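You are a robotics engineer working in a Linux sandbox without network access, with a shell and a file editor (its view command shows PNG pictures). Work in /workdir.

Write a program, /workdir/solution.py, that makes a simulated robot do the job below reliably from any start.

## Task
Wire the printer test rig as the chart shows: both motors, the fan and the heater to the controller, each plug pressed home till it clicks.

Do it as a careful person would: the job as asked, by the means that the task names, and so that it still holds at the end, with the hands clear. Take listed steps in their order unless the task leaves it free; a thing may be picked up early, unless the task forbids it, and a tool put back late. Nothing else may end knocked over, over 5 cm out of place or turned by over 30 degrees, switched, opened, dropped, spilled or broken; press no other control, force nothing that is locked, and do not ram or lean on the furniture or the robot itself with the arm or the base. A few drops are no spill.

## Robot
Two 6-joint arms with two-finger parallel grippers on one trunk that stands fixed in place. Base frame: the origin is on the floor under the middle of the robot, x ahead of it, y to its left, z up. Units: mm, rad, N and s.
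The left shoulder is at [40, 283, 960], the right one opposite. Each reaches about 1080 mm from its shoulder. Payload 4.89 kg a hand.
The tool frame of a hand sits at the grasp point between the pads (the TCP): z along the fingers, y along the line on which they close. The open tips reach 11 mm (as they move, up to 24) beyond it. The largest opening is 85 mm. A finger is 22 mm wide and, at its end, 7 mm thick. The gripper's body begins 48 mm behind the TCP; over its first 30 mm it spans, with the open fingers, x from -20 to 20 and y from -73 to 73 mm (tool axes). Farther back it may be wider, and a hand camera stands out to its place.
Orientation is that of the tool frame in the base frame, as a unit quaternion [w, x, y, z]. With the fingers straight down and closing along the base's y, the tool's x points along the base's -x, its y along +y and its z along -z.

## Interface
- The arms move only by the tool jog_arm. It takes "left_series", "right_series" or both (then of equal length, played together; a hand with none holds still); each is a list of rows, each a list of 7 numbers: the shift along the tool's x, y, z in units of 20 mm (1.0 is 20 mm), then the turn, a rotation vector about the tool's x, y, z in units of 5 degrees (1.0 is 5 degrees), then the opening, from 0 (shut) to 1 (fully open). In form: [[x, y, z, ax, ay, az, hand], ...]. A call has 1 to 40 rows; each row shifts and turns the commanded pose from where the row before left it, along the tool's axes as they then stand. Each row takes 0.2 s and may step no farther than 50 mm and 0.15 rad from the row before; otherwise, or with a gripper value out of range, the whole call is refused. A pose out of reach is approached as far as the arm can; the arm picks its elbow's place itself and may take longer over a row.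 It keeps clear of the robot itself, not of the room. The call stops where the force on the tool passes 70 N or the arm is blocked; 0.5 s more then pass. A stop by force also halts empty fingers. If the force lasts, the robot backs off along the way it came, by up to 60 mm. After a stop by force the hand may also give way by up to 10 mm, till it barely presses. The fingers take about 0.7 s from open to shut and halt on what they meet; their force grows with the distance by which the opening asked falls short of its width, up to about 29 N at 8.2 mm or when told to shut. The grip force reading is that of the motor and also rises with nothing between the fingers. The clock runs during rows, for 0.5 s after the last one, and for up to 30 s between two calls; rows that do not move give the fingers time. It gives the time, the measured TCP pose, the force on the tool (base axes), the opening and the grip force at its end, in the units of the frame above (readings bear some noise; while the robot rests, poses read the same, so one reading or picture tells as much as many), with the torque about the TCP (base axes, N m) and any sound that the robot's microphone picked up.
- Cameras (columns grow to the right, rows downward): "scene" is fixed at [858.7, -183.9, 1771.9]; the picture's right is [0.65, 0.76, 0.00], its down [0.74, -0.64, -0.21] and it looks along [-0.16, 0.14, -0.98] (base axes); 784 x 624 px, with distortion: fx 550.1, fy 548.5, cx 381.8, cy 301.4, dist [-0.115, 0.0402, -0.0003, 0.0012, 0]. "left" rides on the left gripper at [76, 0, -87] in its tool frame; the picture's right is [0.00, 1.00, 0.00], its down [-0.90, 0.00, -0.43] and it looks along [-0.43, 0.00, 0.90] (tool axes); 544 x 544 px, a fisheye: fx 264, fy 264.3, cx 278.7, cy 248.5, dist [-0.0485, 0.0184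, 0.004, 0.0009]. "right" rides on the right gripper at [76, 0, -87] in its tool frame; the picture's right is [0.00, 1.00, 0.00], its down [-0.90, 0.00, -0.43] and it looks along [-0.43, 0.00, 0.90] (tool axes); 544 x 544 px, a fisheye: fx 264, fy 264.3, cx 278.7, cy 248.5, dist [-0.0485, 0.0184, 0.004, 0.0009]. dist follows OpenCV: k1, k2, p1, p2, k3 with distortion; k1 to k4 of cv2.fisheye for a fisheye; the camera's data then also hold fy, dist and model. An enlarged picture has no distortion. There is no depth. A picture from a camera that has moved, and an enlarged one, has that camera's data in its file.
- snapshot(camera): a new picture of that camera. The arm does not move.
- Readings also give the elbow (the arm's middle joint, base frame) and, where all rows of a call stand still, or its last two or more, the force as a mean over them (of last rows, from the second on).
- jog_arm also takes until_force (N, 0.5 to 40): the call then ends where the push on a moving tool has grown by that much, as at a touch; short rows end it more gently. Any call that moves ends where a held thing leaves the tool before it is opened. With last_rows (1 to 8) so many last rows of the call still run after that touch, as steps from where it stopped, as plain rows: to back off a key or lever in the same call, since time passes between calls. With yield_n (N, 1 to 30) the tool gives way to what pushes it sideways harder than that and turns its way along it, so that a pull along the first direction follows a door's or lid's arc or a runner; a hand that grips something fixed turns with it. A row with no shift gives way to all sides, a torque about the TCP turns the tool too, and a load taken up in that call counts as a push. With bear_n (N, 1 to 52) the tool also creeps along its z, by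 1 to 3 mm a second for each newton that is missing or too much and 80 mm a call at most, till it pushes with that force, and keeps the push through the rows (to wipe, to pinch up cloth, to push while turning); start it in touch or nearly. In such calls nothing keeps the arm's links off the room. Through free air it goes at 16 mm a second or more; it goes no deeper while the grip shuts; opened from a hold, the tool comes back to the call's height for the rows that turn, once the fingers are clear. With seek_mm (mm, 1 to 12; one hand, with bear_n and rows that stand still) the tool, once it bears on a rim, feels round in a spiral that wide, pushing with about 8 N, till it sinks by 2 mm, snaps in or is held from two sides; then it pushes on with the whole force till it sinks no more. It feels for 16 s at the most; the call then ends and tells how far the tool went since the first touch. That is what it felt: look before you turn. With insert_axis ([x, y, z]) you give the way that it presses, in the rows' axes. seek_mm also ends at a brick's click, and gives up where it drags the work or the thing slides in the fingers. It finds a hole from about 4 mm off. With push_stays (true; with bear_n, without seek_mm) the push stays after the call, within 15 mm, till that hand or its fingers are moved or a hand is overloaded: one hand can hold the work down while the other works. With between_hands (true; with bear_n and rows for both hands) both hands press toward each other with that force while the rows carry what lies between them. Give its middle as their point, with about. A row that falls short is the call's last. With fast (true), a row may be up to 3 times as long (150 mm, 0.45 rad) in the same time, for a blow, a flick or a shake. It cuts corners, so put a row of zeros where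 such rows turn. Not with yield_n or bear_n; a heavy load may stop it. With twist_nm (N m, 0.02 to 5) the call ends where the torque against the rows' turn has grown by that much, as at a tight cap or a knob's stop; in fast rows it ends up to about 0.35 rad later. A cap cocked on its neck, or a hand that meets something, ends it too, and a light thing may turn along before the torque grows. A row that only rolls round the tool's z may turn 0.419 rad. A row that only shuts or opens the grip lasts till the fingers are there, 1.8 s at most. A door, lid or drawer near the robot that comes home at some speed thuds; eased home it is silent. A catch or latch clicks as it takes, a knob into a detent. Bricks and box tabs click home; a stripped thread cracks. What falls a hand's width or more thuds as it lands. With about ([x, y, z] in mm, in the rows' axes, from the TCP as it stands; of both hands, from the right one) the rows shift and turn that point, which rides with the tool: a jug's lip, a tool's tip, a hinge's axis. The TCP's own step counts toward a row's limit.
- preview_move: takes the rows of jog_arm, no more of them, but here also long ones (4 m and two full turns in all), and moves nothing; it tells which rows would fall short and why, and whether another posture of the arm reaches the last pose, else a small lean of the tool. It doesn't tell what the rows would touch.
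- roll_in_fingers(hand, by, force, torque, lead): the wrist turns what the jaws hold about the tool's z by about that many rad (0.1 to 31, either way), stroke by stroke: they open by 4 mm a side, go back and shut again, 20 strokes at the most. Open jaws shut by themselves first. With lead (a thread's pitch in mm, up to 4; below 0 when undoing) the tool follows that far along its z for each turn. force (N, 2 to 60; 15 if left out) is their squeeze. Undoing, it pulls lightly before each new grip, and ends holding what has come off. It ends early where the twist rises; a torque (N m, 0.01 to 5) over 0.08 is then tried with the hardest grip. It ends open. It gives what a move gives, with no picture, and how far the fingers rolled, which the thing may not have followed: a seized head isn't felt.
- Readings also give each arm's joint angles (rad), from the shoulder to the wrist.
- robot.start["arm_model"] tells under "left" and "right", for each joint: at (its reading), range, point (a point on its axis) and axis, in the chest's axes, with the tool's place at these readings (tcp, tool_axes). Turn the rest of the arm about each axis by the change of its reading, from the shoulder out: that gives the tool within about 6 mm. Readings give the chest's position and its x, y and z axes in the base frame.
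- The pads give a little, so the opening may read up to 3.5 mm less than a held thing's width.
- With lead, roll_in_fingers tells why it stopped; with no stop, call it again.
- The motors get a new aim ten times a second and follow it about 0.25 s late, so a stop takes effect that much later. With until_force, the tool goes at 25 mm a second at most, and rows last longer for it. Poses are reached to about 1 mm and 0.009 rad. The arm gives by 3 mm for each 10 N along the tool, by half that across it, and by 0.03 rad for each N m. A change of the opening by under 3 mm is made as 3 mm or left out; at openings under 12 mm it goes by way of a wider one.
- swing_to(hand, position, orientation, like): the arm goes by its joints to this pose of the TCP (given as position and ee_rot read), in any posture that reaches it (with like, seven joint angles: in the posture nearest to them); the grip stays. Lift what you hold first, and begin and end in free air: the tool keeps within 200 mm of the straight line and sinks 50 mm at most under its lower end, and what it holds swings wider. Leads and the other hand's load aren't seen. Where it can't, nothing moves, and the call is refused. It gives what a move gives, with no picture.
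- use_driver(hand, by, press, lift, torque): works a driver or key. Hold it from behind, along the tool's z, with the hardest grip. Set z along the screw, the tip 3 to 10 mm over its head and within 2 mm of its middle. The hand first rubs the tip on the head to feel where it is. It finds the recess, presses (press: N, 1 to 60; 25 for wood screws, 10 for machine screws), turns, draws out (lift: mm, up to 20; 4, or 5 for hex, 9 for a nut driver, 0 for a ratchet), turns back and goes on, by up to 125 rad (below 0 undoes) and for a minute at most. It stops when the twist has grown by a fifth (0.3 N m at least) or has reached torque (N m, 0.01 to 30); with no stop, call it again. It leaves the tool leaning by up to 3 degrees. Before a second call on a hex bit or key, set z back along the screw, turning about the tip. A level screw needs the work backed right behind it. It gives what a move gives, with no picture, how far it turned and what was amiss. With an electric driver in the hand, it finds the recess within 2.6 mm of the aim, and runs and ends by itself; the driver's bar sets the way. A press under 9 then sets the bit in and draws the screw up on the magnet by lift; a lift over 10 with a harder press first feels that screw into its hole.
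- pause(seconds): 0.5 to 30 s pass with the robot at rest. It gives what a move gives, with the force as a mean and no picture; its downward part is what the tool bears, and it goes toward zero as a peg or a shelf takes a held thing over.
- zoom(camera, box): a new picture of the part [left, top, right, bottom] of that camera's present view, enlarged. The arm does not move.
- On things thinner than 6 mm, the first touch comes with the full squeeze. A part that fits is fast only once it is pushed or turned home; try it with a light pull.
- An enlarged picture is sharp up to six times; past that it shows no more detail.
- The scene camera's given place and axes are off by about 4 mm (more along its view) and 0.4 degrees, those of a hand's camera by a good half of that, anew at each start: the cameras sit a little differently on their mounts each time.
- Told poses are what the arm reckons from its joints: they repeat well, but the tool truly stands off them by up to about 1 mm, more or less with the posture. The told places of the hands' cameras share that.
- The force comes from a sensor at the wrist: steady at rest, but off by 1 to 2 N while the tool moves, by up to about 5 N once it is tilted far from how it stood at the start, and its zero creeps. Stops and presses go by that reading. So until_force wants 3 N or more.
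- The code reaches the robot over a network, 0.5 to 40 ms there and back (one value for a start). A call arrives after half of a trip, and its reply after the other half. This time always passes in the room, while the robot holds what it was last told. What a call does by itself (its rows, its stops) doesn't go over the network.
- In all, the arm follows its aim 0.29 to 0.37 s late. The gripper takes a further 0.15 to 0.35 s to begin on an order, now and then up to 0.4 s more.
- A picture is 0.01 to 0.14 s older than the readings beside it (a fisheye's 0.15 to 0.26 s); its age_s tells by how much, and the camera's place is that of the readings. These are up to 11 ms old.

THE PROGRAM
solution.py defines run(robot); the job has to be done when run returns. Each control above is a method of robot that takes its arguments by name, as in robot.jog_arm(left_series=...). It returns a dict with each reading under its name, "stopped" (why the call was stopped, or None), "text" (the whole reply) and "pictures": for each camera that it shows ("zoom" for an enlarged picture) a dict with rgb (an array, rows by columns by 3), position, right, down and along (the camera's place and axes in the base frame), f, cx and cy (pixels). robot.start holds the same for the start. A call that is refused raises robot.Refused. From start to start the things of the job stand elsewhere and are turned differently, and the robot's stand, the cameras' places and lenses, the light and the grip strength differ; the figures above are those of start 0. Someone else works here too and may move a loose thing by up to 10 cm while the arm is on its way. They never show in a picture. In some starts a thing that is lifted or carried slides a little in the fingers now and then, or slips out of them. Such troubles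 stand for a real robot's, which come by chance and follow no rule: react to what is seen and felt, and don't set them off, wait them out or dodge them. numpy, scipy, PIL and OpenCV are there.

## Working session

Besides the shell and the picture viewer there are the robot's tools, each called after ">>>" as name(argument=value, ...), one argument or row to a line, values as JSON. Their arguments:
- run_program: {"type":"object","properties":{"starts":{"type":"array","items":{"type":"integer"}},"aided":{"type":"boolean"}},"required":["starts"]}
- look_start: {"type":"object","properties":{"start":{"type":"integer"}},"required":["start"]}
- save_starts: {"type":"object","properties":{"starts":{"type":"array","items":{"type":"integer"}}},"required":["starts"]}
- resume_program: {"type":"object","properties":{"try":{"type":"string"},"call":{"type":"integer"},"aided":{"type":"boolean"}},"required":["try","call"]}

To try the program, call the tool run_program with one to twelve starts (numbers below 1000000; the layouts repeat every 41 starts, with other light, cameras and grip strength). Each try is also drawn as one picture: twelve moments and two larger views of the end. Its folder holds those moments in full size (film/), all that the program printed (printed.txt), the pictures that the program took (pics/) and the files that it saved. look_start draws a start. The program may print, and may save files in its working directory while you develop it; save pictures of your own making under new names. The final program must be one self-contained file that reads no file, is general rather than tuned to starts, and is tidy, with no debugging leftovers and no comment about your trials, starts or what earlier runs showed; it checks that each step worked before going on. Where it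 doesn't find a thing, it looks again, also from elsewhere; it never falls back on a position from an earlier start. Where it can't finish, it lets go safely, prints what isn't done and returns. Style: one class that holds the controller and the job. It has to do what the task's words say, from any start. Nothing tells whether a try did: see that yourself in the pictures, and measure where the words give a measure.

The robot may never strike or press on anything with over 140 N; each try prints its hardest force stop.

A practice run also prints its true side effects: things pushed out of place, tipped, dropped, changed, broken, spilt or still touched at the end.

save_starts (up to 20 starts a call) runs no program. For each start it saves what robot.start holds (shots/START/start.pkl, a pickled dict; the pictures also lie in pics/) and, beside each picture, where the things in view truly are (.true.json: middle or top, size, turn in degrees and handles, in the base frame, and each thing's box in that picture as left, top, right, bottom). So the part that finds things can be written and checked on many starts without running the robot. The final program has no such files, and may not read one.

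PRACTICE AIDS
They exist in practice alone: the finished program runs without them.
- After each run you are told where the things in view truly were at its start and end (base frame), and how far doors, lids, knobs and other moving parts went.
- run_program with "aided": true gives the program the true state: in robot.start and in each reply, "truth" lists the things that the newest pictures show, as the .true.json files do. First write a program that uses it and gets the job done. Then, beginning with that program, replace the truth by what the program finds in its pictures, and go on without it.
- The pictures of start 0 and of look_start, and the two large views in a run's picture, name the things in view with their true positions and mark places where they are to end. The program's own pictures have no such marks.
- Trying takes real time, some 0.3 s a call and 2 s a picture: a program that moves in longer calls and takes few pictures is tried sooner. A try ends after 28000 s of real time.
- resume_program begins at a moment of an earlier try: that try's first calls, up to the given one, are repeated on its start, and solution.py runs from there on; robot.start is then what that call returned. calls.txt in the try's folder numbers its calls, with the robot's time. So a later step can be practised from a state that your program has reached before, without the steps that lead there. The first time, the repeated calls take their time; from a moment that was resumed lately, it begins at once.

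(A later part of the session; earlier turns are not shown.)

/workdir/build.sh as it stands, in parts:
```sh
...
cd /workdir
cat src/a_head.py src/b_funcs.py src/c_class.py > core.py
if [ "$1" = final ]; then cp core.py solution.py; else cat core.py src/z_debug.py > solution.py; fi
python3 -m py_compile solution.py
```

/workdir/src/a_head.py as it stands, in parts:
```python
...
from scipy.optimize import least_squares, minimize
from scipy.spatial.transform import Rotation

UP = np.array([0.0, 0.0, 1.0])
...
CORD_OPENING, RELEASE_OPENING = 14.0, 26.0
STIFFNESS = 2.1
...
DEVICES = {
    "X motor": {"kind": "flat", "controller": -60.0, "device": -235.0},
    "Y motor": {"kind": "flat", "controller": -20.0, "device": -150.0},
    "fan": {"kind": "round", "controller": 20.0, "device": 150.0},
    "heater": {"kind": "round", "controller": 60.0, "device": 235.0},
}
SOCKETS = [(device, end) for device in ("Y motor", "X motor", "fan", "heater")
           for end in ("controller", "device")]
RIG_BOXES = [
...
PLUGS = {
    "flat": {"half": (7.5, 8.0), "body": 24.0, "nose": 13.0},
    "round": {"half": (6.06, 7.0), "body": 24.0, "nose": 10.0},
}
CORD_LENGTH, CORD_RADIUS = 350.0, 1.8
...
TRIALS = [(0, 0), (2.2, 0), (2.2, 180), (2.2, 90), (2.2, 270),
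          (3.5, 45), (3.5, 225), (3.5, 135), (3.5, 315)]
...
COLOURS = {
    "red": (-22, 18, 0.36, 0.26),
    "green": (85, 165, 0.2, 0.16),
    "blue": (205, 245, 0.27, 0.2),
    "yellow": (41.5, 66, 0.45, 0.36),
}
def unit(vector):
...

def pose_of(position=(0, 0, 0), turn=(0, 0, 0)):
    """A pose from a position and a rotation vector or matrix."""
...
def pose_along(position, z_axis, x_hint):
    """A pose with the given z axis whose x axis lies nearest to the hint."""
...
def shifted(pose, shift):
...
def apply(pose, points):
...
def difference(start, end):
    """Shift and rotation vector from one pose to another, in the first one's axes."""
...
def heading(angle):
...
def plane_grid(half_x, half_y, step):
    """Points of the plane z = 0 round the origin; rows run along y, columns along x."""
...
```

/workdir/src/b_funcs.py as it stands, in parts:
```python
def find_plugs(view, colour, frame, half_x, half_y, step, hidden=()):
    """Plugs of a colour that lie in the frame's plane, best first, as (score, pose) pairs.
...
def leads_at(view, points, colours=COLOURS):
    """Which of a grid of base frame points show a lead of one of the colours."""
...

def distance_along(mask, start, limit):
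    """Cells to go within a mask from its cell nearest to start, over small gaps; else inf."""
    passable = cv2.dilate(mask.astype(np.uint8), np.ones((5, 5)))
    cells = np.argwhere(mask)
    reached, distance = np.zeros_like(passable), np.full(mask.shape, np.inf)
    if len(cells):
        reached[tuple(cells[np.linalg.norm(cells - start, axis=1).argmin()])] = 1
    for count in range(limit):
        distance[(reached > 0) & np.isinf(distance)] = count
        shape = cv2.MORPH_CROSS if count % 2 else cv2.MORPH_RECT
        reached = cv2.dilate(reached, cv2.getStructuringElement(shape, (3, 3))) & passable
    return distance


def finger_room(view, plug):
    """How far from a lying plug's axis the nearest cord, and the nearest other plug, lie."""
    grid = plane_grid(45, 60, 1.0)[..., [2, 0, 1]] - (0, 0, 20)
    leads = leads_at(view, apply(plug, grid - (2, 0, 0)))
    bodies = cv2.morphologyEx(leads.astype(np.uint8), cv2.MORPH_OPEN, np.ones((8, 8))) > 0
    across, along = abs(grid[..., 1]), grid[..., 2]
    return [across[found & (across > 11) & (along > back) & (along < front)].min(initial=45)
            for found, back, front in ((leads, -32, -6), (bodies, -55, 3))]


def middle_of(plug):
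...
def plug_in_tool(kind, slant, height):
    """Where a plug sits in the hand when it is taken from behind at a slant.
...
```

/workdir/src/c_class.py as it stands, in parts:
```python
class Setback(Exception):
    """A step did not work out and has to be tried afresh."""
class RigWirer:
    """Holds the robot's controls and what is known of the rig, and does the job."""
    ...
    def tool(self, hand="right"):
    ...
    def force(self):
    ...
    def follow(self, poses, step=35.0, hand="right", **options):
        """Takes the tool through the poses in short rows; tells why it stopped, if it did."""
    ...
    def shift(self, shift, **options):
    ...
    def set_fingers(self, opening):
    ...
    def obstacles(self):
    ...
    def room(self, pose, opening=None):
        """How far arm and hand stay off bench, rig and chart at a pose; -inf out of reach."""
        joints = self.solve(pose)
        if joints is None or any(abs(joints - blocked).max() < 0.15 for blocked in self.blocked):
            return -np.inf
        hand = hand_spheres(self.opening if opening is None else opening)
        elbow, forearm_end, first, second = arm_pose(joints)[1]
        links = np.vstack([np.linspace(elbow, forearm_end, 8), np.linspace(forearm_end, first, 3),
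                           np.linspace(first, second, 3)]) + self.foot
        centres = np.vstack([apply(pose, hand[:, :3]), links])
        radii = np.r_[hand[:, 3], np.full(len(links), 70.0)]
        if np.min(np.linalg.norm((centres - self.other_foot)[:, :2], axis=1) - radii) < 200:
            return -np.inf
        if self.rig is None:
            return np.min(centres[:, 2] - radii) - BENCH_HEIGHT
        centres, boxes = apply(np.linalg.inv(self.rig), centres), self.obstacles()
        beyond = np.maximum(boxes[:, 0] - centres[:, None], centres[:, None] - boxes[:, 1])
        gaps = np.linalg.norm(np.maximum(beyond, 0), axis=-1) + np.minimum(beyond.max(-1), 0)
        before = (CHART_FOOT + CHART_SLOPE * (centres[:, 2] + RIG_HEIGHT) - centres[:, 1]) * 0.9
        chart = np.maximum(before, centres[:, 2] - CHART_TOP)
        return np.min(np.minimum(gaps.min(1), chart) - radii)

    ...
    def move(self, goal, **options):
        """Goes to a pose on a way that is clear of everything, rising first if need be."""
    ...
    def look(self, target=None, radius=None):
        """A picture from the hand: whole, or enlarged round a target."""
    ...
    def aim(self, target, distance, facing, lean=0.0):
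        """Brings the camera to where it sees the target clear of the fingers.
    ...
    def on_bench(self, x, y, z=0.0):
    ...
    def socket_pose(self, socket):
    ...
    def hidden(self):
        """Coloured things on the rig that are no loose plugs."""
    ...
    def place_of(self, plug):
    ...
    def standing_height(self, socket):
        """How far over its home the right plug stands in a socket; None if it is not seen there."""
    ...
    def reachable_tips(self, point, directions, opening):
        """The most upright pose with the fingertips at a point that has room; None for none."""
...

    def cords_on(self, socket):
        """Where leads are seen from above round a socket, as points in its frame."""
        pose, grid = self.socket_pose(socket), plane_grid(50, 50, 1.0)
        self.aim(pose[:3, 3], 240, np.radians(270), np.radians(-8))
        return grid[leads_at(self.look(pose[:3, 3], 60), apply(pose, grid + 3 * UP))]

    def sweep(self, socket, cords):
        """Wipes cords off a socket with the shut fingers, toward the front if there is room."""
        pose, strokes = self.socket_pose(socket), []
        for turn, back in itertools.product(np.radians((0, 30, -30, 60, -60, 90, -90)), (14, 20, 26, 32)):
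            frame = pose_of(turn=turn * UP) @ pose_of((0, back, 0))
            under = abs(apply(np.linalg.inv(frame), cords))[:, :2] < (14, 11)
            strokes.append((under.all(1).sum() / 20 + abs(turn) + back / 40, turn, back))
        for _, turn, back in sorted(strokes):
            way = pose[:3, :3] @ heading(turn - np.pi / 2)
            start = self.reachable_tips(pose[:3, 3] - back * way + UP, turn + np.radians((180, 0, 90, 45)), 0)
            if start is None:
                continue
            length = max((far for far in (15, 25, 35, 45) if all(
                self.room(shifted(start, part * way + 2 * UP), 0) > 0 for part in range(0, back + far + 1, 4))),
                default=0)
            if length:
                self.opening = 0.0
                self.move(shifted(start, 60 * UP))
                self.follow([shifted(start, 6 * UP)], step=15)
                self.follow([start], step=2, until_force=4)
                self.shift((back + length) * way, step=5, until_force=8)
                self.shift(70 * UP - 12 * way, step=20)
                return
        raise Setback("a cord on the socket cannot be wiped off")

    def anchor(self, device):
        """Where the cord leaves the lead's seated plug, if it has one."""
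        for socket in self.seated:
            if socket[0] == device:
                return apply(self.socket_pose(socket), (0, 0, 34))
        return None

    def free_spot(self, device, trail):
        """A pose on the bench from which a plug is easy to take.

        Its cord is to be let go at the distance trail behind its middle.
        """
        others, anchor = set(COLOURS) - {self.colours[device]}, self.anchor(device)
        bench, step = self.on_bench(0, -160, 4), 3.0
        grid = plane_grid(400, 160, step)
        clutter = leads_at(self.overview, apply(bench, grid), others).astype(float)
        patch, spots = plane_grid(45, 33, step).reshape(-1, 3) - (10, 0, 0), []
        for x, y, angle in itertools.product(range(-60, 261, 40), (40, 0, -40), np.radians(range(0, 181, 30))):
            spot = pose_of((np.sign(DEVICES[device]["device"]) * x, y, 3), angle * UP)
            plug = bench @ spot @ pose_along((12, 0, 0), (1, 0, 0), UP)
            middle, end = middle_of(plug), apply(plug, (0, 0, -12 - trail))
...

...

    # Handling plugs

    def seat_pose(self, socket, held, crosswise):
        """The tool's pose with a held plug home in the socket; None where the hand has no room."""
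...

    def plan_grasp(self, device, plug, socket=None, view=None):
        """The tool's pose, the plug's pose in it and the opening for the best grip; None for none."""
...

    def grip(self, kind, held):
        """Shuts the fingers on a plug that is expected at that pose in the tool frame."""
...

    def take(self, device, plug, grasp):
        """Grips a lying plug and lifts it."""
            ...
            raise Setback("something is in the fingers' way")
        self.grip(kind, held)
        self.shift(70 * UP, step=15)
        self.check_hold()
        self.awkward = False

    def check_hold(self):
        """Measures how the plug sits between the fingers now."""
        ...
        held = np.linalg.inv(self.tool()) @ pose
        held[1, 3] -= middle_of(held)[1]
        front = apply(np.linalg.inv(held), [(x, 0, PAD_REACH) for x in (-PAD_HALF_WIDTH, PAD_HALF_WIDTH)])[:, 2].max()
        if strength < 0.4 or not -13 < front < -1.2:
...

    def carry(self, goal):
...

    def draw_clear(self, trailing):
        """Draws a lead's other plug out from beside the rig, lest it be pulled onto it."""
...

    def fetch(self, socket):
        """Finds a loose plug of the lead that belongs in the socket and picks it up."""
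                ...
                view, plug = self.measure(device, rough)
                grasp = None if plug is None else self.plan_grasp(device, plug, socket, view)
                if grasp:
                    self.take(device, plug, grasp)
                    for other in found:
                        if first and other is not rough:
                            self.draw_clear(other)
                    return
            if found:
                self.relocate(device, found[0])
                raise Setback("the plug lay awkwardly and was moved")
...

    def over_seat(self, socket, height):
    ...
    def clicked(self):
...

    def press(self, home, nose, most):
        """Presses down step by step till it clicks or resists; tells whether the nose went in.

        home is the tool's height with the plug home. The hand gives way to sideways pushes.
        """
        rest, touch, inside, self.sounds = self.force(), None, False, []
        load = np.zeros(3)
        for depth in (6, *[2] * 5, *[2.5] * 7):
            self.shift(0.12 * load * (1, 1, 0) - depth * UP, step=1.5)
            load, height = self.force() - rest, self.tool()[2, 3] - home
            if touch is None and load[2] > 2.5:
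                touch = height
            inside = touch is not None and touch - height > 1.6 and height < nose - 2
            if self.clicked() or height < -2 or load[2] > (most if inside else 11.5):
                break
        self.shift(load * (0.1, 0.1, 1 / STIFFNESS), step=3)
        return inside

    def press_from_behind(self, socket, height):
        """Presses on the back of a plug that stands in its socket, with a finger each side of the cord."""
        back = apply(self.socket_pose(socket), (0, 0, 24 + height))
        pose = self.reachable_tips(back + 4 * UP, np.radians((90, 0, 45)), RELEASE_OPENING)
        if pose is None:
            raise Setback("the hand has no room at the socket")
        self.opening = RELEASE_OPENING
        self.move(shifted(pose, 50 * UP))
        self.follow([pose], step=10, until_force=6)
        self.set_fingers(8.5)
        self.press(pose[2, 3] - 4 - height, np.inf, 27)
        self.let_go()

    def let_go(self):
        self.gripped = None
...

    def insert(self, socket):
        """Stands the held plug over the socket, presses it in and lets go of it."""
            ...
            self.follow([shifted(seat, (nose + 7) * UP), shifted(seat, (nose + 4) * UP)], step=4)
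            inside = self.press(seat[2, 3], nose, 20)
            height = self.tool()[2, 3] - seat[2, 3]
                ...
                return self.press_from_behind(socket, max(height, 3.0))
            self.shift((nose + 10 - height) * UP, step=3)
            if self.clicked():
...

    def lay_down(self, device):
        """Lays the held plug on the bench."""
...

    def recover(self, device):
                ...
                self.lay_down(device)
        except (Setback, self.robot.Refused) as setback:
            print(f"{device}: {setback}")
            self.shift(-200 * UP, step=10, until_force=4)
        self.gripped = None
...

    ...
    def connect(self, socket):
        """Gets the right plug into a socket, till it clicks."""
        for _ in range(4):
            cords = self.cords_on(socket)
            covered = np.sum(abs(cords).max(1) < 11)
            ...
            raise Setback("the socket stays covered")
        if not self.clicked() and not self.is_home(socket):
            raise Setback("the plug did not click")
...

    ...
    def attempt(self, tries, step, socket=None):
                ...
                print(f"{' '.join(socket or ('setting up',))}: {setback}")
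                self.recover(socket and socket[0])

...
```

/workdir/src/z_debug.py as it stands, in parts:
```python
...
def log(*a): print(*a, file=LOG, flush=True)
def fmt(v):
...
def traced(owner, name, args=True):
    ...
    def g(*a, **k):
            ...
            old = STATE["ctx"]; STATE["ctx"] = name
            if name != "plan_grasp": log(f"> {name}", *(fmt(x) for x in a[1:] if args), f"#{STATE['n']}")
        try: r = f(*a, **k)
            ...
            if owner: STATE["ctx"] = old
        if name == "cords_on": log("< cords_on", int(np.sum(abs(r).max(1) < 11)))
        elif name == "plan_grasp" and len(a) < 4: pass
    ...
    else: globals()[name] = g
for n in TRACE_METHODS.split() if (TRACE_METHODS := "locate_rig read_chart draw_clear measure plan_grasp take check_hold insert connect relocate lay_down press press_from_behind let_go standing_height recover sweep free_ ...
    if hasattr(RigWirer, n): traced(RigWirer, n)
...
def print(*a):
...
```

View /workdir/v/a.png

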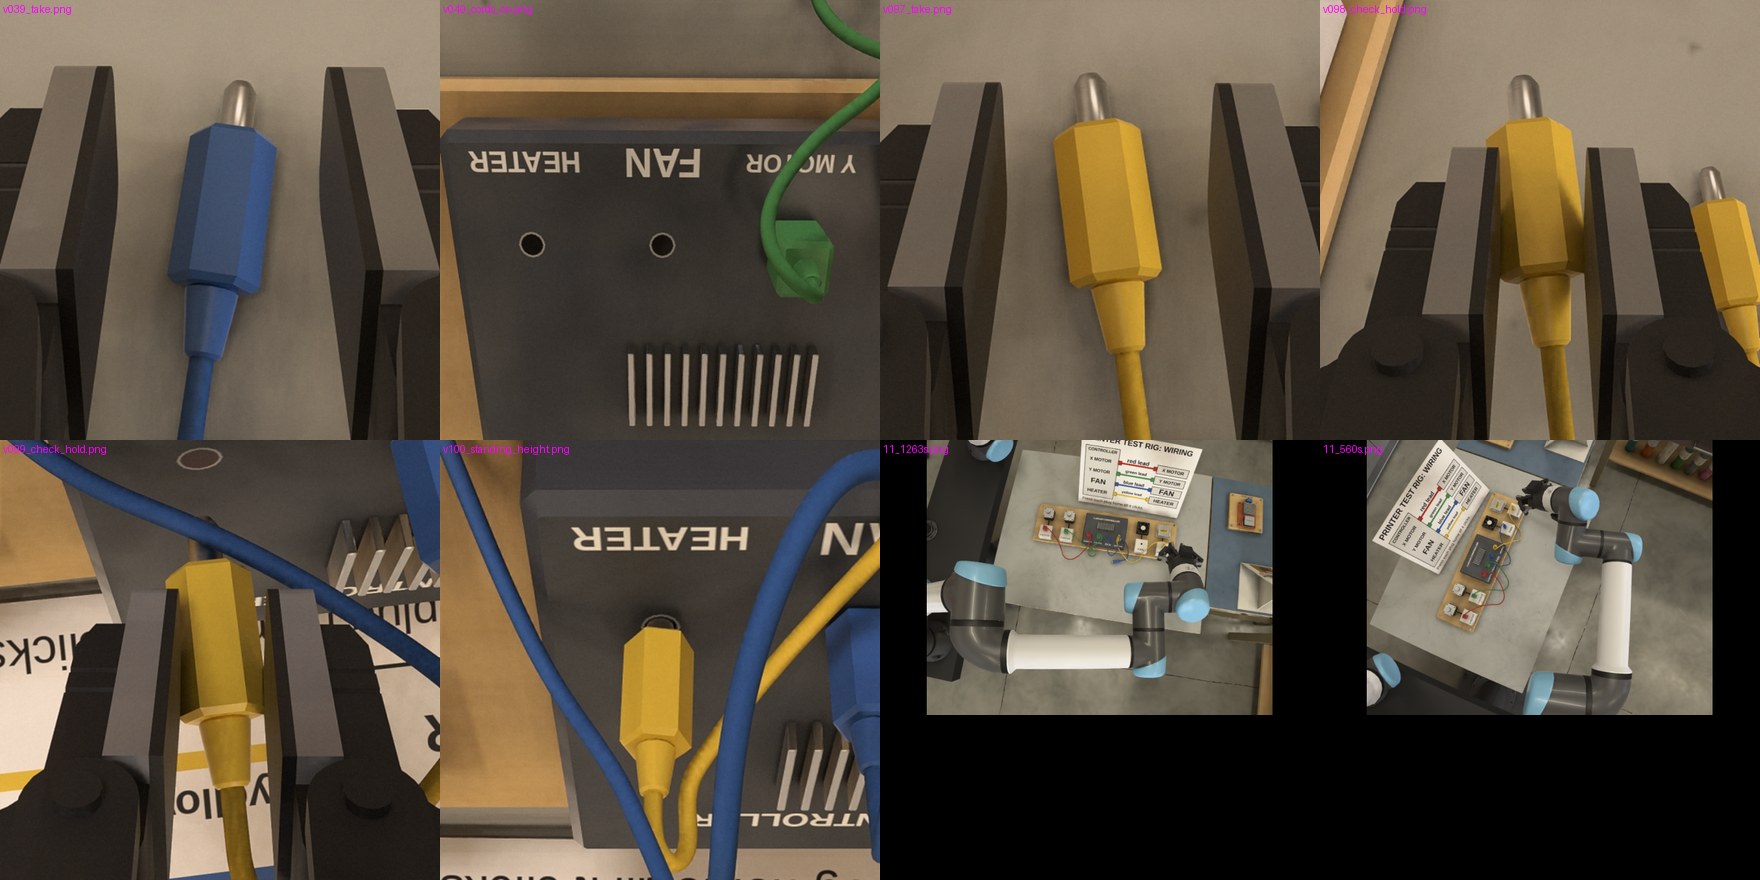

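```bash
cd /workdir && python3 - <<'E'
import re
def cut(s,a,b):
    i=s.index(a); j=s.index(b,i); return s[:i],s[j:]
a=open('src/a_head.py').read()
a=a.replace('for end in ("controller", "device")]','for end in ("device", "controller")]')
a=a.replace("from scipy.spatial.transform import Rotation","from scipy.sparse.csgraph import dijkstra\nfrom scipy.spatial import cKDTree\nfrom scipy.spatial.transform import Rotation")
open('src/a_head.py','w').write(a)

b=open('src/b_funcs.py').read()
x,y=cut(b,'def distance_along','def finger_room')
b=x+'''def carve(views, points, colours):
    """Those of a grid of base frame points at which all views show a lead of the colours."""
    return points[np.all([leads_at(view, points, colours) for view in views], 0)]


def cord_holds(cord, others, plug_middle):
    """Places to pinch a cord, best first: (point, direction to the plug, length of cord to it)."""
    tree, leads, holds = cKDTree(cord), np.vstack([cord, others]), []
    along = dijkstra(tree.sparse_distance_matrix(tree, 8.0).tocsr(), indices=tree.query(plug_middle)[1])
    for index in np.flatnonzero((along > 40) & (along < 180))[::3]:
        near = tree.query_ball_point(cord[index], 8.0)
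        point = cord[near].mean(0)
        toward = (along[near].mean() - along[near]) @ (cord[near] - point)
        if len(near) < 8 or abs(toward[2]) > np.hypot(*toward[:2]):
            continue
        axis = unit(toward * (1, 1, 0))
        lengthwise, across, up = ((leads - point) @ np.stack([axis, np.cross(UP, axis), UP], 1)).T
        foreign = np.arange(len(leads)) >= len(cord)
        crowd = np.sum((abs(lengthwise) < 14) & (abs(across) < 19) & (up > -9) & (foreign | (abs(across) > 5)))
        holds.append((along[index] / 50 + crowd / 10, index, (point, axis, along[index])))
    return [hold for _, _, hold in sorted(holds)]


'''+y
open('src/b_funcs.py','w').write(b)

c=open('src/c_class.py').read()
x,y=cut(c,'        centres, boxes = apply(np.linalg.inv(self.rig), centres)','        beyond =')
c=x+'''        return self.gap(centres, radii)

    def gap(self, centres, radii):
        """How far some spheres stay off bench, rig and chart."""
        centres, boxes = apply(np.linalg.inv(self.rig), centres), self.obstacles()
'''+y
x,y=cut(c,'    def cords_on(self','    def anchor(self')
c=x+'''    def cords_on(self, socket):
        """Where the socket's own lead and the others are seen from above, as points in its frame."""
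        pose, grid, own = self.socket_pose(socket), plane_grid(50, 50, 1.0), {self.colours[socket[0]]}
        self.aim(pose[:3, 3], 240, np.radians(270), np.radians(-8))
        view = self.look(pose[:3, 3], 60)
        return [grid[leads_at(view, apply(pose, grid + 3 * UP), colours)] for colours in (own, set(COLOURS) - own)]

    def way_in(self, socket, cords):
        """Level shifts from the socket along which the held plug shoves other cords off it.

        The plug comes down at the first and ends at the last.
        """
        if np.sum(abs(cords).max(1) < 12) < 8:
            return [np.zeros(3)]
        pose, ways = self.socket_pose(socket), []
        low = self.over_seat(socket, PLUGS[self.kind]["nose"])

        def is_free(shift):
            return (self.room(shifted(low, shift), 16) > 0
                    and self.gap([pose[:3, 3] + shift + 14 * UP], 11) > 0)

        for angle, back in itertools.product(np.radians(range(0, 360, 30)), (5, 10, 15, 20, 25, 30)):
            way = pose[:3, :3] @ heading(angle)
            if is_free(-back * way):
                under = np.sum(abs(cords + back * heading(angle)).max(1) < 11)
                beyond = max((far for far in (4, 8, 12) if is_free(far * way)), default=0)
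                ways.append((under / 2 + back - beyond, len(ways), [-back * way, beyond * way, np.zeros(3)]))
        return min(ways)[2] if ways else [np.zeros(3)]

'''+y
x,y=cut(c,'    def free_spot(self','    # Handling plugs')
c=x+'''    def free_spots(self, socket, present, direction, trail):
        """Yields poses on the bench from which a plug is easy to take, best first.

        The plug is now at the present place and points in the given direction. It is held
        by the cord at the distance trail behind its middle.
        """
        device = socket[0]
        bench, step, anchor = self.on_bench(0, -170, 4), 3.0, self.anchor(device)
        grid = plane_grid(400, 160, step)
        clutter = leads_at(self.overview, apply(bench, grid), set(COLOURS) - {self.colours[device]})
        patch, spots = plane_grid(45, 33, step).reshape(-1, 3) - (10, 0, 0), []
        for x, y, angle in itertools.product(range(-280, 281, 40), (50, 15, -20, -55), np.radians(range(0, 360, 30))):
            spot = pose_of((x, y, 3), angle * UP)
            plug = bench @ spot @ pose_along((12, 0, 0), (1, 0, 0), UP)
            middle, end = middle_of(plug), apply(plug, (0, 0, -12 - trail))
            outward = (middle - (self.socket_pose(socket)[:3, 3] if anchor is None else anchor)) * (1, 1, 0)
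            if y - trail * np.sin(angle) < -80 or (
                    anchor is not None and np.linalg.norm(end - anchor) > CORD_LENGTH - trail - 30):
                continue
            cells = (apply(spot, patch) - grid[0, 0]) / step
            cost = (40 * map_coordinates(clutter * 1.0, [cells[:, 1], cells[:, 0]], order=1).mean()
                    + abs(np.linalg.norm(outward) - 230) / 80 + np.linalg.norm(middle - present) / 300
                    - (unit(outward) + 0.7 * direction) @ plug[:3, 2]
                    + sum(np.linalg.norm(middle - used) < 50 for used in self.used_spots))
            spots.append((cost, len(spots), plug))
        for _, _, plug in sorted(spots)[:150]:
            if all(self.plan_grasp(socket, plug @ pose_of(turn=(turn, 0, 0)), most=2.5) for turn in (0, -0.3, 0.3)):
                yield plug

    def plan_relocation(self, socket, rough):
        """The tool's poses to pinch a plug's cord and to lay the plug in a free place."""
        own, views = {self.colours[socket[0]]}, []
        x, y, _ = self.place_of(rough @ pose_of((0, 0, -40)))
        bench = self.on_bench(x, y, CORD_RADIUS)
        for facing, lean in ((270, -8), (270, -35), (180, -35)):
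            self.aim(bench[:3, 3], 290, np.radians(facing), np.radians(lean))
            views.append(self.look(bench[:3, 3], 130))
        space = apply(bench, np.vstack([plane_grid(130, 130, 2.0) + z * UP for z in range(0, 64, 3)]))
        cord = carve(views, space, own)
        holds = cord_holds(cord, carve(views, space, set(COLOURS) - own), middle_of(rough)) if len(cord) else []
        tried = 0
        for point, axis, trail in holds:
            angle = np.arctan2(axis[1], axis[0])
            tips = point - min(8.0, point[2] - bench[2, 3] + CORD_RADIUS) * UP
            pinch = self.reachable_tips(tips, angle + np.radians((0, 180, 25, 205, -25, 155)), CORD_OPENING)
            tried += pinch is not None
            if pinch is None or tried > 6:
                continue
            for spot in itertools.islice(self.free_spots(socket, middle_of(rough), axis, trail), 8):
                turn = np.arctan2(np.cross(axis, spot[:3, 2])[2], axis @ spot[:3, 2])
                laid = pose_of(apply(spot, (0, 0, -12 - trail)), turn * UP) @ shifted(pinch, -tips)
                height = np.clip(trail + 35, 70, 140)
                way = [shifted(laid, ahead * spot[:3, 2] + up * UP)
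                       for ahead, up in ((0.5 * trail, height), (0.2 * trail + 10, 0.3 * height), (0, 0))]
                if all(self.room(pose, RELEASE_OPENING) > 0 for pose in way):
                    self.used_spots.append(middle_of(spot))
                    return pinch, height, way
        raise Setback("the cord of an awkward plug cannot be reached")

    def relocate(self, socket, rough):
        """Takes a plug that lies awkwardly by its cord and lays it down in a free place."""
        pinch, height, way = self.plan_relocation(socket, rough)
        self.opening = CORD_OPENING
        self.move(shifted(pinch, 50 * UP))
        self.follow([shifted(pinch, 6 * UP)], step=15)
        self.follow([shifted(pinch, -2 * UP)], step=1.5, until_force=3)
        self.set_fingers(0)
        self.shift(height * UP, step=10, until_force=7)
        self.move(way[0], step=10, until_force=8)
        self.follow(way[1:], step=10, until_force=7)
        self.set_fingers(RELEASE_OPENING)
        self.shift(70 * UP)

'''+y
x,y=cut(c,'    def plan_grasp(self','    def grip(self')
c=x+'''    def plan_grasp(self, socket, plug, view=None, most=np.inf):
        """The tool's pose, the plug's pose in it and the opening for the best grip; None for none.

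        A view tells what lies beside the plug; most limits how far the grip may be from the best.
        """
        kind = DEVICES[socket[0]]["kind"]
        if kind == "flat":
            plug = max((plug @ pose_of(turn=k * np.pi / 2 * UP) for k in range(4)), key=lambda p: p[2, 0])
        else:
            plug = pose_along(plug[:3, 3], plug[:3, 2], UP)
        cord, body = (np.inf, np.inf) if view is None else finger_room(view, plug)
        choices = sorted((abs(slant - 35) / 8 + abs(skew) / 2.5 + abs(bank) / 6 + height - 1.5, slant, skew, bank, height)
                         for slant in (25, 30, 35, 40, 45, 50, 55) for skew in (0, -4, 4, -8, 8)
                         for bank in (0, -3, 3, -6, 6) for height in (1.5, 3.0, 5.0)[:3 if kind == "flat" else 2])
        for cost, slant, skew, bank, height in choices:
            opening = 2 * PLUGS[kind]["half"][1] + 7 + 0.7 * abs(skew)
            if cost > most or body < opening / 2 + 14 or cord < (opening / 2 + 8 if height < 5 else 12):
                continue
            held = plug_in_tool(kind, np.radians(slant), height)
            twist = pose_of((0, 0, -14), np.radians((skew, 0, bank))) @ pose_of((0, 0, 14))
            pose = plug @ twist @ np.linalg.inv(held)
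            if (all(self.room(shifted(pose, rise * UP), opening) > 0 for rise in (0, 30, 70))
                    and self.seat_pose(socket, held, False) is not None):
                return pose, held, opening
        return None

'''+y
c=c.replace('''        self.grip(kind, held)
        self.shift(70 * UP, step=15)
        self.check_hold()
        self.awkward = False
''','''        self.grip(kind, held)
        self.awkward = False
        self.shift(70 * UP, step=15)
        self.check_hold()
''')
c=c.replace('''        held[1, 3] -= middle_of(held)[1]
''','')
x,y=cut(c,'    def draw_clear(self','    def fetch(self')
c=x+y
c=c.replace('''self.plan_grasp(device, plug, socket, view)
                if grasp:
                    self.take(device, plug, grasp)
                    for other in found:
                        if first and other is not rough:
                            self.draw_clear(other)
                    return
''','''self.plan_grasp(socket, plug, view)
                if grasp:
                    return self.take(device, plug, grasp)
''').replace("self.relocate(device, found[0])","self.relocate(socket, found[0])")
x,y=cut(c,'    def press(self','    def let_go(self')
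c=x+'''    def press(self, home, nose, most):
        """Presses down step by step till it clicks or resists; tells whether the nose is in.

        home is the tool's height with the plug home; nose is None for a plug that is in already.
        The hand gives way to sideways pushes.
        """
        rest, load, touch, inside, self.sounds = self.force(), np.zeros(3), None, nose is None, []
        for depth in (4, *[2] * 5, *[2.5] * 8):
            self.shift(0.12 * load * (1, 1, 0) - depth * UP, step=1.5)
            load, height = self.force() - rest, self.tool()[2, 3] - home
            if touch is None and load[2] > 2.5:
                touch = height
            inside = inside or (touch is not None and touch - height > 1.6 and height < nose - 2)
            if self.clicked() or height < -2 or load[2] > (most if inside else 11.5):
                break
        self.shift(load * (0.1, 0.1, 1 / STIFFNESS), step=3)
        return inside

    def press_from_behind(self, socket, height):
        """Presses on the back of a plug that stands in its socket, with a finger each side of the cord."""
        back = apply(self.socket_pose(socket), (0, 0, PLUGS[DEVICES[socket[0]]["kind"]]["body"]))
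        pose = self.reachable_tips(back + (height + 4) * UP, np.radians((90, 0, 45)), RELEASE_OPENING)
        if pose is None:
            raise Setback("the hand has no room at the socket")
        self.opening = RELEASE_OPENING
        self.move(shifted(pose, 50 * UP))
        self.follow([pose], step=10, until_force=6)
        self.set_fingers(8.5)
        self.press(pose[2, 3] - height - 4, None, 27)
        self.let_go()

'''+y
x,y=cut(c,'    def insert(self','            inside = self.press(')
c=x+'''    def insert(self, socket, cords):
        """Stands the held plug over the socket, presses it in and lets go of it."""
        nose, way = PLUGS[self.kind]["nose"], self.way_in(socket, cords)
        self.carry(shifted(self.over_seat(socket, 70), way[0] - 90 * self.rig[:3, 1]))
        self.carry(shifted(self.over_seat(socket, 70), way[0]))
        for distance, direction in TRIALS:
            self.follow([shifted(self.over_seat(socket, nose + 8), way[0])], step=15)
            self.check_hold()
            seat = shifted(self.over_seat(socket, 0), distance * heading(np.radians(direction)))
            if np.linalg.norm(difference(self.tool(), seat)[3:]) > 0.5:
                raise Setback("the plug has turned in the fingers")
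            self.follow([shifted(seat, (nose + 6) * UP + way[0]),
                         *(shifted(seat, (nose + 1.5) * UP + shift) for shift in way)], step=4)
'''+y
c=c.replace("self.shift((nose + 10 - height) * UP, step=3)","self.shift((nose + 3 - height) * UP, step=3)")
x,y=cut(c,'    def lay_down(self','        except (Setback')
c=x+'''    def lay_down(self, socket):
        """Lays the held plug on the bench."""
        plug = self.tool() @ self.gripped
        spot = next(self.free_spots(socket, middle_of(plug), np.zeros(3), 0), None)
        if spot is None:
            raise Setback("no place for the plug")
        self.used_spots.append(middle_of(spot))
        pose = spot @ np.linalg.inv(self.gripped)
        self.carry(shifted(pose, 60 * UP))
        self.follow([shifted(pose, UP)], step=5, until_force=4)

    def recover(self, socket):
        """Puts down what the hand may hold, opens it and draws it back."""
        try:
            if self.gripped is not None and self.reading["right_gripper_width"] > 9:
                self.shift(40 * UP, step=10)
                self.lay_down(socket)
'''+y
c=c.replace('''print(f"{device}: {setback}")
            self.shift(-200''','''print(f"Putting down: {setback}")
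            self.shift(-200''').replace("self.recover(socket and socket[0])","self.recover(socket)")
x,y=cut(c,'        for _ in range(4):\n            cords = self.cords_on','        if not self.clicked() and')
c=x+'''        own, others = self.cords_on(socket)
        height = self.standing_height(socket) if np.sum(abs(own).max(1) < 11) > 130 else None
        if height is None:
            self.fetch(socket)
            self.insert(socket, others)
        else:
            self.press_from_behind(socket, height)
'''+y
open('src/c_class.py','w').write(c)
z=open('src/z_debug.py').read()
z=z.replace("sweep free_spot cords_on","way_in plan_relocation cords_on")
z=z.replace('''int(np.sum(abs(r).max(1) < 11)))''','''int(np.sum(abs(r[1]).max(1) < 11)), int(np.sum(abs(r[0]).max(1) < 11)))''')
z=z.replace('''if name != "plan_grasp": log(f"> {name}", *(fmt(x) for x in a[1:] if args)''','''if name != "plan_grasp": log(f"> {name}", *(fmt(x) for x in a[1:] if not (isinstance(x, np.ndarray) and x.shape != (4, 4)))''')
open('src/z_debug.py','w').write(z)
E
./build.sh && cat > /tmp/t.py <<'E'
import sys; sys.path.insert(0,'/workdir/v')
from dv import *
import time
def mk(v):
    w=RigWirer.__new__(RigWirer); w.foot=np.array([60,-420,960.]); w.other_foot=np.array([60,420,960.]); w.blocked=[]; w.opening=26
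    w.rig=v['rig']; w.seated=v['seated']; w.used_spots=[]; w.colours=dict(zip(DEVICES,("red","green","blue","yellow"))); return w
for run,ids,ov,sock in (('016_start5',(23,24,25),20,('Y motor','device')),('016_start3',(55,56,57),53,('fan','device')),('016_start15',(42,43,44),39,('X motor','device'))):
    L=lambda i: load(glob.glob(f'runs/{run}/d/v{i:03d}_*.png')[0])
    V=[L(i) for i in ids]; w=mk(V[0]); w.overview=L(ov)
    rough=find_plugs(w.overview,w.colours[sock[0]],w.on_bench(-40,-110,7),470,250,1.5,w.hidden())[0][1]
    it=iter(V); w.aim=lambda *a:None; w.look=lambda *a:next(it)
    t=time.time()
    try:
        p,h,way=w.plan_relocation(sock,rough); print(fmt(rough),'\n ',fmt(p),h,[fmt(x) for x in way],w.used_spots,time.time()-t)
    except Setback as e: print(e,time.time()-t)
E
python3 /tmp/t.py
```

```text
P[ 487.2 -114.1  747.8]z[-89 -46   0]x[  0   0 100] 
  P[533.4 -90.4 765.7]z[   0    0 -100]x[-92 -40   0] 75.24922359499618 ['P[ 447.3 -127.8  847. ]z[   0    0 -100]x[-87 -50   0]', 'P[ 449.1 -126.7  794.4]z[   0    0 -100]x[-87 -50   0]', 'P[ 464.7 -117.7  771.8]z[   0    0 -100]x[-87 -50   0]'] [array([ 429.8, -137.8,  747.8])] 0.35016345977783203
P[721.5 -72.8 747.1]z[  9 100   0]x[  0   0 100] 
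  P[ 724.7 -127.3  792.7]z[   0    0 -100]x[-90 -43   0] 111.13015196525338 ['P[ 689.  -110.3  882.3]z[   0    0 -100]x[-50 -87   0]', 'P[695.4 -99.2 804.5]z[   0    0 -100]x[-50 -87   0]', 'P[708.  -77.3 771.1]z[   0    0 -100]x[-50 -87   0]'] [array([ 669.9, -143.2,  747.1])] 0.25216007232666016
P[530.5  -1.5 747.3]z[-97 -26   0]x[  0   0 100] 
  P[585.6  17.1 764.3]z[   0    0 -100]x[-68 -73   0] 79.27188724235731 ['P[409.7 -62.1 850.6]z[   0    0 -100]x[-57 -82   0]', 'P[412.6 -60.5 795.1]z[   0    0 -100]x[-57 -82   0]', 'P[428.9 -51.1 771.3]z[   0    0 -100]x[-57 -82   0]'] [array([390.5, -73.2, 747.3])] 0.2975270748138428
```

>>> run_program(
  starts=[3,5,15,6],
  aided=true,
)

```text
start 3: the program crashed; ended at 5 s after 1 calls; force stops 0; side effects: none; picture: runs/017_start3/film.png
truly, at the start (base frame, mm): red lead middle [450.0, -98.0, 743.0]; red plug middle [357.0, -163.0, 747.0], turned 23.0 degrees; red plug middle [340.0, -122.0, 747.0], turned 32.0 degrees; green lead middle [339.0, 33.0, 743.0]; green plug middle [271.0, 71.0, 747.0], turned -22.0 degrees; green plug middle [267.0, 115.0, 747.0], turned 85.0 degrees; blue lead middle [794.0, -188.0, 742.0]; blue plug middle [905.0, -189.0, 746.0], turned 149.0 degrees; blue plug middle [897.0, -146.0, 746.0], turned -164.0 degrees; yellow lead middle [737.0, -68.0, 742.0]; yellow plug middle [848.0, -54.0, 746.0], turned -145.0 degrees; yellow plug middle [834.0, -12.0, 746.0], turned -167.0 degrees; wiring chart middle [710.0, 331.0, 873.0], turned -2.0 degrees
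truly, at the end (base frame, mm): red lead middle [450.0, -98.0, 743.0]; red plug middle [357.0, -163.0, 747.0], turned 23.0 degrees; red plug middle [340.0, -122.0, 747.0], turned 32.0 degrees; green lead middle [339.0, 33.0, 743.0]; green plug middle [271.0, 71.0, 747.0], turned -22.0 degrees; green plug middle [267.0, 115.0, 747.0], turned 85.0 degrees; blue lead middle [794.0, -188.0, 742.0]; blue plug middle [905.0, -189.0, 746.0], turned 149.0 degrees; blue plug middle [897.0, -146.0, 746.0], turned -164.0 degrees; yellow lead middle [737.0, -68.0, 742.0]; yellow plug middle [848.0, -54.0, 746.0], turned -145.0 degrees; yellow plug middle [834.0, -12.0, 746.0], turned -167.0 degrees
Traceback (most recent call last):
  File "solution.py", line 1347, in run
    try: _run(Spy(robot))
         ~~~~^^^^^^^^^^^^
  File "solution.py", line 1269, in run
    RigWirer(robot).do_job()
    ~~~~~~~~~~~~~~~~~~~~~~^^
  File "solution.py", line 1249, in do_job
    self.park_left_arm()
    ~~~~~~~~~~~~~~~~~~^^
  File "solution.py", line 701, in park_left_arm
    self.follow([raised, pose_of((400, 650, 1200), start[:3, :3])], hand="left")
    ~~~~~~~~~~~^^^^^^^^^^^^^^^^^^^^^^^^^^^^^^^^^^^^^^^^^^^^^^^^^^^^^^^^^^^^^^^^^
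  File "solution.py", line 611, in follow
    stopped = self.call("jog_arm", **{hand + "_series": rows[first:first + 40]}, **options)
  File "solution.py", line 1310, in call
    log("   ", STATE["n"], f"t{self.reading['clock']}", fmt(self.tool()), "F", self.force(), "w", self.reading["right_gripper_width"], self.reading["right_grasp_force"], {a: b for a, b in k.items() if "series" not in a and a != "insert_axis"} or "", *ex)
    ~~~^^^^^^^^^^^^^^^^^^^^^^^^^^^^^^^^^^^^^^^^^^^^^^^^^^^^^^^^^^^^^^^^^^^^^^^^^^^^^^^^^^^^^^^^^^^^^^^^^^^^^^^^^^^^^^^^^^^^^^^^^^^^^^^^^^^^^^^^^^^^^^^^^^^^^^^^^^^^^^^^^^^^^^^^^^^^^^^^^^^^^^^^^^^^^^^^^^^^^^^^^^^^^^^^^^^^^^^^^^^^^^^^^^^^^^^^^^^^^^^^^^^^^^^
  File "solution.py", line 1275, in log
    def log(*a): print(*a, file=LOG, flush=True)
                 ~~~~~^^^^^^^^^^^^^^^^^^^^^^^^^^
TypeError: print() got an unexpected keyword argument 'file'

During handling of the above exception, another exception occurred:

Traceback (most recent call last):
  File "solution.py", line 1348, in run
    finally: log("real", round(time.time() - t), "cpu", round(time.process_time()))
             ~~~^^^^^^^^^^^^^^^^^^^^^^^^^^^^^^^^^^^^^^^^^^^^^^^^^^^^^^^^^^^^^^^^^^^
  File "solution.py", line 1275, in log
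    def log(*a): print(*a, file=LOG, flush=True)
                 ~~~~~^^^^^^^^^^^^^^^^^^^^^^^^^^
TypeError: print() got an unexpected keyword argument 'file'

start 5: the program crashed; ended at 5 s after 1 calls; force stops 0; side effects: none; picture: runs/017_start5/film.png
truly, at the start (base frame, mm): red lead middle [427.0, -252.0, 743.0]; red plug middle [316.0, -229.0, 747.0], turned -23.0 degrees; red plug middle [333.0, -189.0, 747.0], turned -14.0 degrees; green lead middle [375.0, -96.0, 743.0]; green plug middle [262.0, -96.0, 747.0], turned -18.0 degrees; green plug middle [271.0, -53.0, 747.0], turned -1.0 degrees; blue lead middle [719.0, -212.0, 742.0]; blue plug middle [823.0, -251.0, 746.0], turned 128.0 degrees; blue plug middle [831.0, -208.0, 746.0], turned 175.0 degrees; yellow lead middle [809.0, -101.0, 742.0]; yellow plug middle [908.0, -148.0, 746.0], turned -176.0 degrees; yellow plug middle [921.0, -106.0, 746.0], turned 154.0 degrees; wiring chart middle [632.0, 242.0, 873.0], turned -2.0 degrees
truly, at the end (base frame, mm): red lead middle [427.0, -252.0, 743.0]; red plug middle [316.0, -229.0, 747.0], turned -23.0 degrees; red plug middle [333.0, -189.0, 747.0], turned -14.0 degrees; green lead middle [375.0, -96.0, 743.0]; green plug middle [262.0, -96.0, 747.0], turned -18.0 degrees; green plug middle [271.0, -53.0, 747.0], turned -1.0 degrees; blue lead middle [719.0, -212.0, 742.0]; blue plug middle [823.0, -251.0, 746.0], turned 128.0 degrees; blue plug middle [831.0, -208.0, 746.0], turned 175.0 degrees; yellow lead middle [809.0, -101.0, 742.0]; yellow plug middle [908.0, -148.0, 746.0], turned -176.0 degrees; yellow plug middle [921.0, -106.0, 746.0], turned 154.0 degrees
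Traceback (most recent call last):
  File "solution.py", line 1347, in run
    try: _run(Spy(robot))
         ~~~~^^^^^^^^^^^^
  File "solution.py", line 1269, in run
    RigWirer(robot).do_job()
    ~~~~~~~~~~~~~~~~~~~~~~^^
  File "solution.py", line 1249, in do_job
    self.park_left_arm()
    ~~~~~~~~~~~~~~~~~~^^
  File "solution.py", line 701, in park_left_arm
    self.follow([raised, pose_of((400, 650, 1200), start[:3, :3])], hand="left")
    ~~~~~~~~~~~^^^^^^^^^^^^^^^^^^^^^^^^^^^^^^^^^^^^^^^^^^^^^^^^^^^^^^^^^^^^^^^^^
  File "solution.py", line 611, in follow
    stopped = self.call("jog_arm", **{hand + "_series": rows[first:first + 40]}, **options)
  File "solution.py", line 1310, in call
    log("   ", STATE["n"], f"t{self.reading['clock']}", fmt(self.tool()), "F", self.force(), "w", self.reading["right_gripper_width"], self.reading["right_grasp_force"], {a: b for a, b in k.items() if "series" not in a and a != "insert_axis"} or "", *ex)
    ~~~^^^^^^^^^^^^^^^^^^^^^^^^^^^^^^^^^^^^^^^^^^^^^^^^^^^^^^^^^^^^^^^^^^^^^^^^^^^^^^^^^^^^^^^^^^^^^^^^^^^^^^^^^^^^^^^^^^^^^^^^^^^^^^^^^^^^^^^^^^^^^^^^^^^^^^^^^^^^^^^^^^^^^^^^^^^^^^^^^^^^^^^^^^^^^^^^^^^^^^^^^^^^^^^^^^^^^^^^^^^^^^^^^^^^^^^^^^^^^^^^^^^^^^^
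  File "solution.py", line 1275, in log
    def log(*a): print(*a, file=LOG, flush=True)
                 ~~~~~^^^^^^^^^^^^^^^^^^^^^^^^^^
TypeError: print() got an unexpected keyword argument 'file'

During handling of the above exception, another exception occurred:

Traceback (most recent call last):
  File "solution.py", line 1348, in run
    finally: log("real", round(time.time() - t), "cpu", round(time.process_time()))
             ~~~^^^^^^^^^^^^^^^^^^^^^^^^^^^^^^^^^^^^^^^^^^^^^^^^^^^^^^^^^^^^^^^^^^^
  File "solution.py", line 1275, in log
    def log(*a): print(*a, file=LOG, flush=True)
                 ~~~~~^^^^^^^^^^^^^^^^^^^^^^^^^^
TypeError: print() got an unexpected keyword argument 'file'

start 15: the program crashed; ended at 5 s after 1 calls; force stops 0; side effects: none; picture: runs/017_start15/film.png
truly, at the start (base frame, mm): red lead middle [359.0, -1.0, 743.0]; red plug middle [249.0, -27.0, 747.0], turned 5.0 degrees; red plug middle [248.0, 17.0, 747.0], turned 9.0 degrees; green lead middle [343.0, 32.0, 746.0]; green plug middle [272.0, 62.0, 747.0], turned 128.0 degrees; green plug middle [264.0, 105.0, 747.0], turned 101.0 degrees; blue lead middle [787.0, -201.0, 742.0]; blue plug middle [896.0, -179.0, 746.0], turned -86.0 degrees; blue plug middle [879.0, -138.0, 746.0], turned -99.0 degrees; yellow lead middle [846.0, -58.0, 742.0]; yellow plug middle [956.0, -72.0, 746.0], turned -160.0 degrees; yellow plug middle [953.0, -28.0, 746.0], turned 179.0 degrees; wiring chart middle [678.0, 341.0, 873.0], turned -3.0 degrees
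truly, at the end (base frame, mm): red lead middle [359.0, -1.0, 743.0]; red plug middle [249.0, -27.0, 747.0], turned 5.0 degrees; red plug middle [248.0, 17.0, 747.0], turned 9.0 degrees; green lead middle [343.0, 32.0, 746.0]; green plug middle [272.0, 62.0, 747.0], turned 128.0 degrees; green plug middle [264.0, 105.0, 747.0], turned 101.0 degrees; blue lead middle [787.0, -201.0, 742.0]; blue plug middle [896.0, -179.0, 746.0], turned -86.0 degrees; blue plug middle [879.0, -138.0, 746.0], turned -99.0 degrees; yellow lead middle [846.0, -58.0, 742.0]; yellow plug middle [956.0, -72.0, 746.0], turned -160.0 degrees; yellow plug middle [953.0, -28.0, 746.0], turned 179.0 degrees
Traceback (most recent call last):
  File "solution.py", line 1347, in run
    try: _run(Spy(robot))
         ~~~~^^^^^^^^^^^^
  File "solution.py", line 1269, in run
    RigWirer(robot).do_job()
    ~~~~~~~~~~~~~~~~~~~~~~^^
  File "solution.py", line 1249, in do_job
    self.park_left_arm()
    ~~~~~~~~~~~~~~~~~~^^
  File "solution.py", line 701, in park_left_arm
    self.follow([raised, pose_of((400, 650, 1200), start[:3, :3])], hand="left")
    ~~~~~~~~~~~^^^^^^^^^^^^^^^^^^^^^^^^^^^^^^^^^^^^^^^^^^^^^^^^^^^^^^^^^^^^^^^^^
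  File "solution.py", line 611, in follow
    stopped = self.call("jog_arm", **{hand + "_series": rows[first:first + 40]}, **options)
  File "solution.py", line 1310, in call
    log("   ", STATE["n"], f"t{self.reading['clock']}", fmt(self.tool()), "F", self.force(), "w", self.reading["right_gripper_width"], self.reading["right_grasp_force"], {a: b for a, b in k.items() if "series" not in a and a != "insert_axis"} or "", *ex)
    ~~~^^^^^^^^^^^^^^^^^^^^^^^^^^^^^^^^^^^^^^^^^^^^^^^^^^^^^^^^^^^^^^^^^^^^^^^^^^^^^^^^^^^^^^^^^^^^^^^^^^^^^^^^^^^^^^^^^^^^^^^^^^^^^^^^^^^^^^^^^^^^^^^^^^^^^^^^^^^^^^^^^^^^^^^^^^^^^^^^^^^^^^^^^^^^^^^^^^^^^^^^^^^^^^^^^^^^^^^^^^^^^^^^^^^^^^^^^^^^^^^^^^^^^^^
  File "solution.py", line 1275, in log
    def log(*a): print(*a, file=LOG, flush=True)
                 ~~~~~^^^^^^^^^^^^^^^^^^^^^^^^^^
TypeError: print() got an unexpected keyword argument 'file'

During handling of the above exception, another exception occurred:

Traceback (most recent call last):
  File "solution.py", line 1348, in run
    finally: log("real", round(time.time() - t), "cpu", round(time.process_time()))
             ~~~^^^^^^^^^^^^^^^^^^^^^^^^^^^^^^^^^^^^^^^^^^^^^^^^^^^^^^^^^^^^^^^^^^^
  File "solution.py", line 1275, in log
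    def log(*a): print(*a, file=LOG, flush=True)
                 ~~~~~^^^^^^^^^^^^^^^^^^^^^^^^^^
TypeError: print() got an unexpected keyword argument 'file'

start 6: the program crashed; ended at 4 s after 1 calls; force stops 0; side effects: none; picture: runs/017_start6/film.png
truly, at the start (base frame, mm): red lead middle [583.0, -127.0, 743.0]; red plug middle [484.0, -180.0, 747.0], turned 16.0 degrees; red plug middle [471.0, -138.0, 747.0], turned 25.0 degrees; green lead middle [455.0, 21.0, 743.0]; green plug middle [364.0, -3.0, 747.0], turned 13.0 degrees; green plug middle [342.0, 35.0, 747.0], turned 70.0 degrees; blue lead middle [810.0, -175.0, 742.0]; blue plug middle [920.0, -194.0, 746.0], turned 139.0 degrees; blue plug middle [919.0, -150.0, 746.0], turned -174.0 degrees; yellow lead middle [791.0, -97.0, 742.0]; yellow plug middle [895.0, -58.0, 746.0], turned -132.0 degrees; yellow plug middle [872.0, -21.0, 746.0], turned -154.0 degrees; wiring chart middle [717.0, 328.0, 873.0], turned 1.0 degrees
truly, at the end (base frame, mm): red lead middle [583.0, -127.0, 743.0]; red plug middle [484.0, -180.0, 747.0], turned 16.0 degrees; red plug middle [471.0, -138.0, 747.0], turned 25.0 degrees; green lead middle [455.0, 21.0, 743.0]; green plug middle [364.0, -3.0, 747.0], turned 13.0 degrees; green plug middle [342.0, 35.0, 747.0], turned 70.0 degrees; blue lead middle [810.0, -175.0, 742.0]; blue plug middle [920.0, -194.0, 746.0], turned 139.0 degrees; blue plug middle [919.0, -150.0, 746.0], turned -174.0 degrees; yellow lead middle [791.0, -97.0, 742.0]; yellow plug middle [895.0, -58.0, 746.0], turned -132.0 degrees; yellow plug middle [872.0, -21.0, 746.0], turned -154.0 degrees
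Traceback (most recent call last):
  File "solution.py", line 1347, in run
    try: _run(Spy(robot))
         ~~~~^^^^^^^^^^^^
  File "solution.py", line 1269, in run
    RigWirer(robot).do_job()
    ~~~~~~~~~~~~~~~~~~~~~~^^
  File "solution.py", line 1249, in do_job
    self.park_left_arm()
    ~~~~~~~~~~~~~~~~~~^^
  File "solution.py", line 701, in park_left_arm
    self.follow([raised, pose_of((400, 650, 1200), start[:3, :3])], hand="left")
    ~~~~~~~~~~~^^^^^^^^^^^^^^^^^^^^^^^^^^^^^^^^^^^^^^^^^^^^^^^^^^^^^^^^^^^^^^^^^
  File "solution.py", line 611, in follow
    stopped = self.call("jog_arm", **{hand + "_series": rows[first:first + 40]}, **options)
  File "solution.py", line 1310, in call
    log("   ", STATE["n"], f"t{self.reading['clock']}", fmt(self.tool()), "F", self.force(), "w", self.reading["right_gripper_width"], self.reading["right_grasp_force"], {a: b for a, b in k.items() if "series" not in a and a != "insert_axis"} or "", *ex)
    ~~~^^^^^^^^^^^^^^^^^^^^^^^^^^^^^^^^^^^^^^^^^^^^^^^^^^^^^^^^^^^^^^^^^^^^^^^^^^^^^^^^^^^^^^^^^^^^^^^^^^^^^^^^^^^^^^^^^^^^^^^^^^^^^^^^^^^^^^^^^^^^^^^^^^^^^^^^^^^^^^^^^^^^^^^^^^^^^^^^^^^^^^^^^^^^^^^^^^^^^^^^^^^^^^^^^^^^^^^^^^^^^^^^^^^^^^^^^^^^^^^^^^^^^^^
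  File "solution.py", line 1275, in log
    def log(*a): print(*a, file=LOG, flush=True)
                 ~~~~~^^^^^^^^^^^^^^^^^^^^^^^^^^
TypeError: print() got an unexpected keyword argument 'file'

During handling of the above exception, another exception occurred:

Traceback (most recent call last):
  File "solution.py", line 1348, in run
    finally: log("real", round(time.time() - t), "cpu", round(time.process_time()))
             ~~~^^^^^^^^^^^^^^^^^^^^^^^^^^^^^^^^^^^^^^^^^^^^^^^^^^^^^^^^^^^^^^^^^^^
  File "solution.py", line 1275, in log
    def log(*a): print(*a, file=LOG, flush=True)
                 ~~~~~^^^^^^^^^^^^^^^^^^^^^^^^^^
TypeError: print() got an unexpected keyword argument 'file'
```

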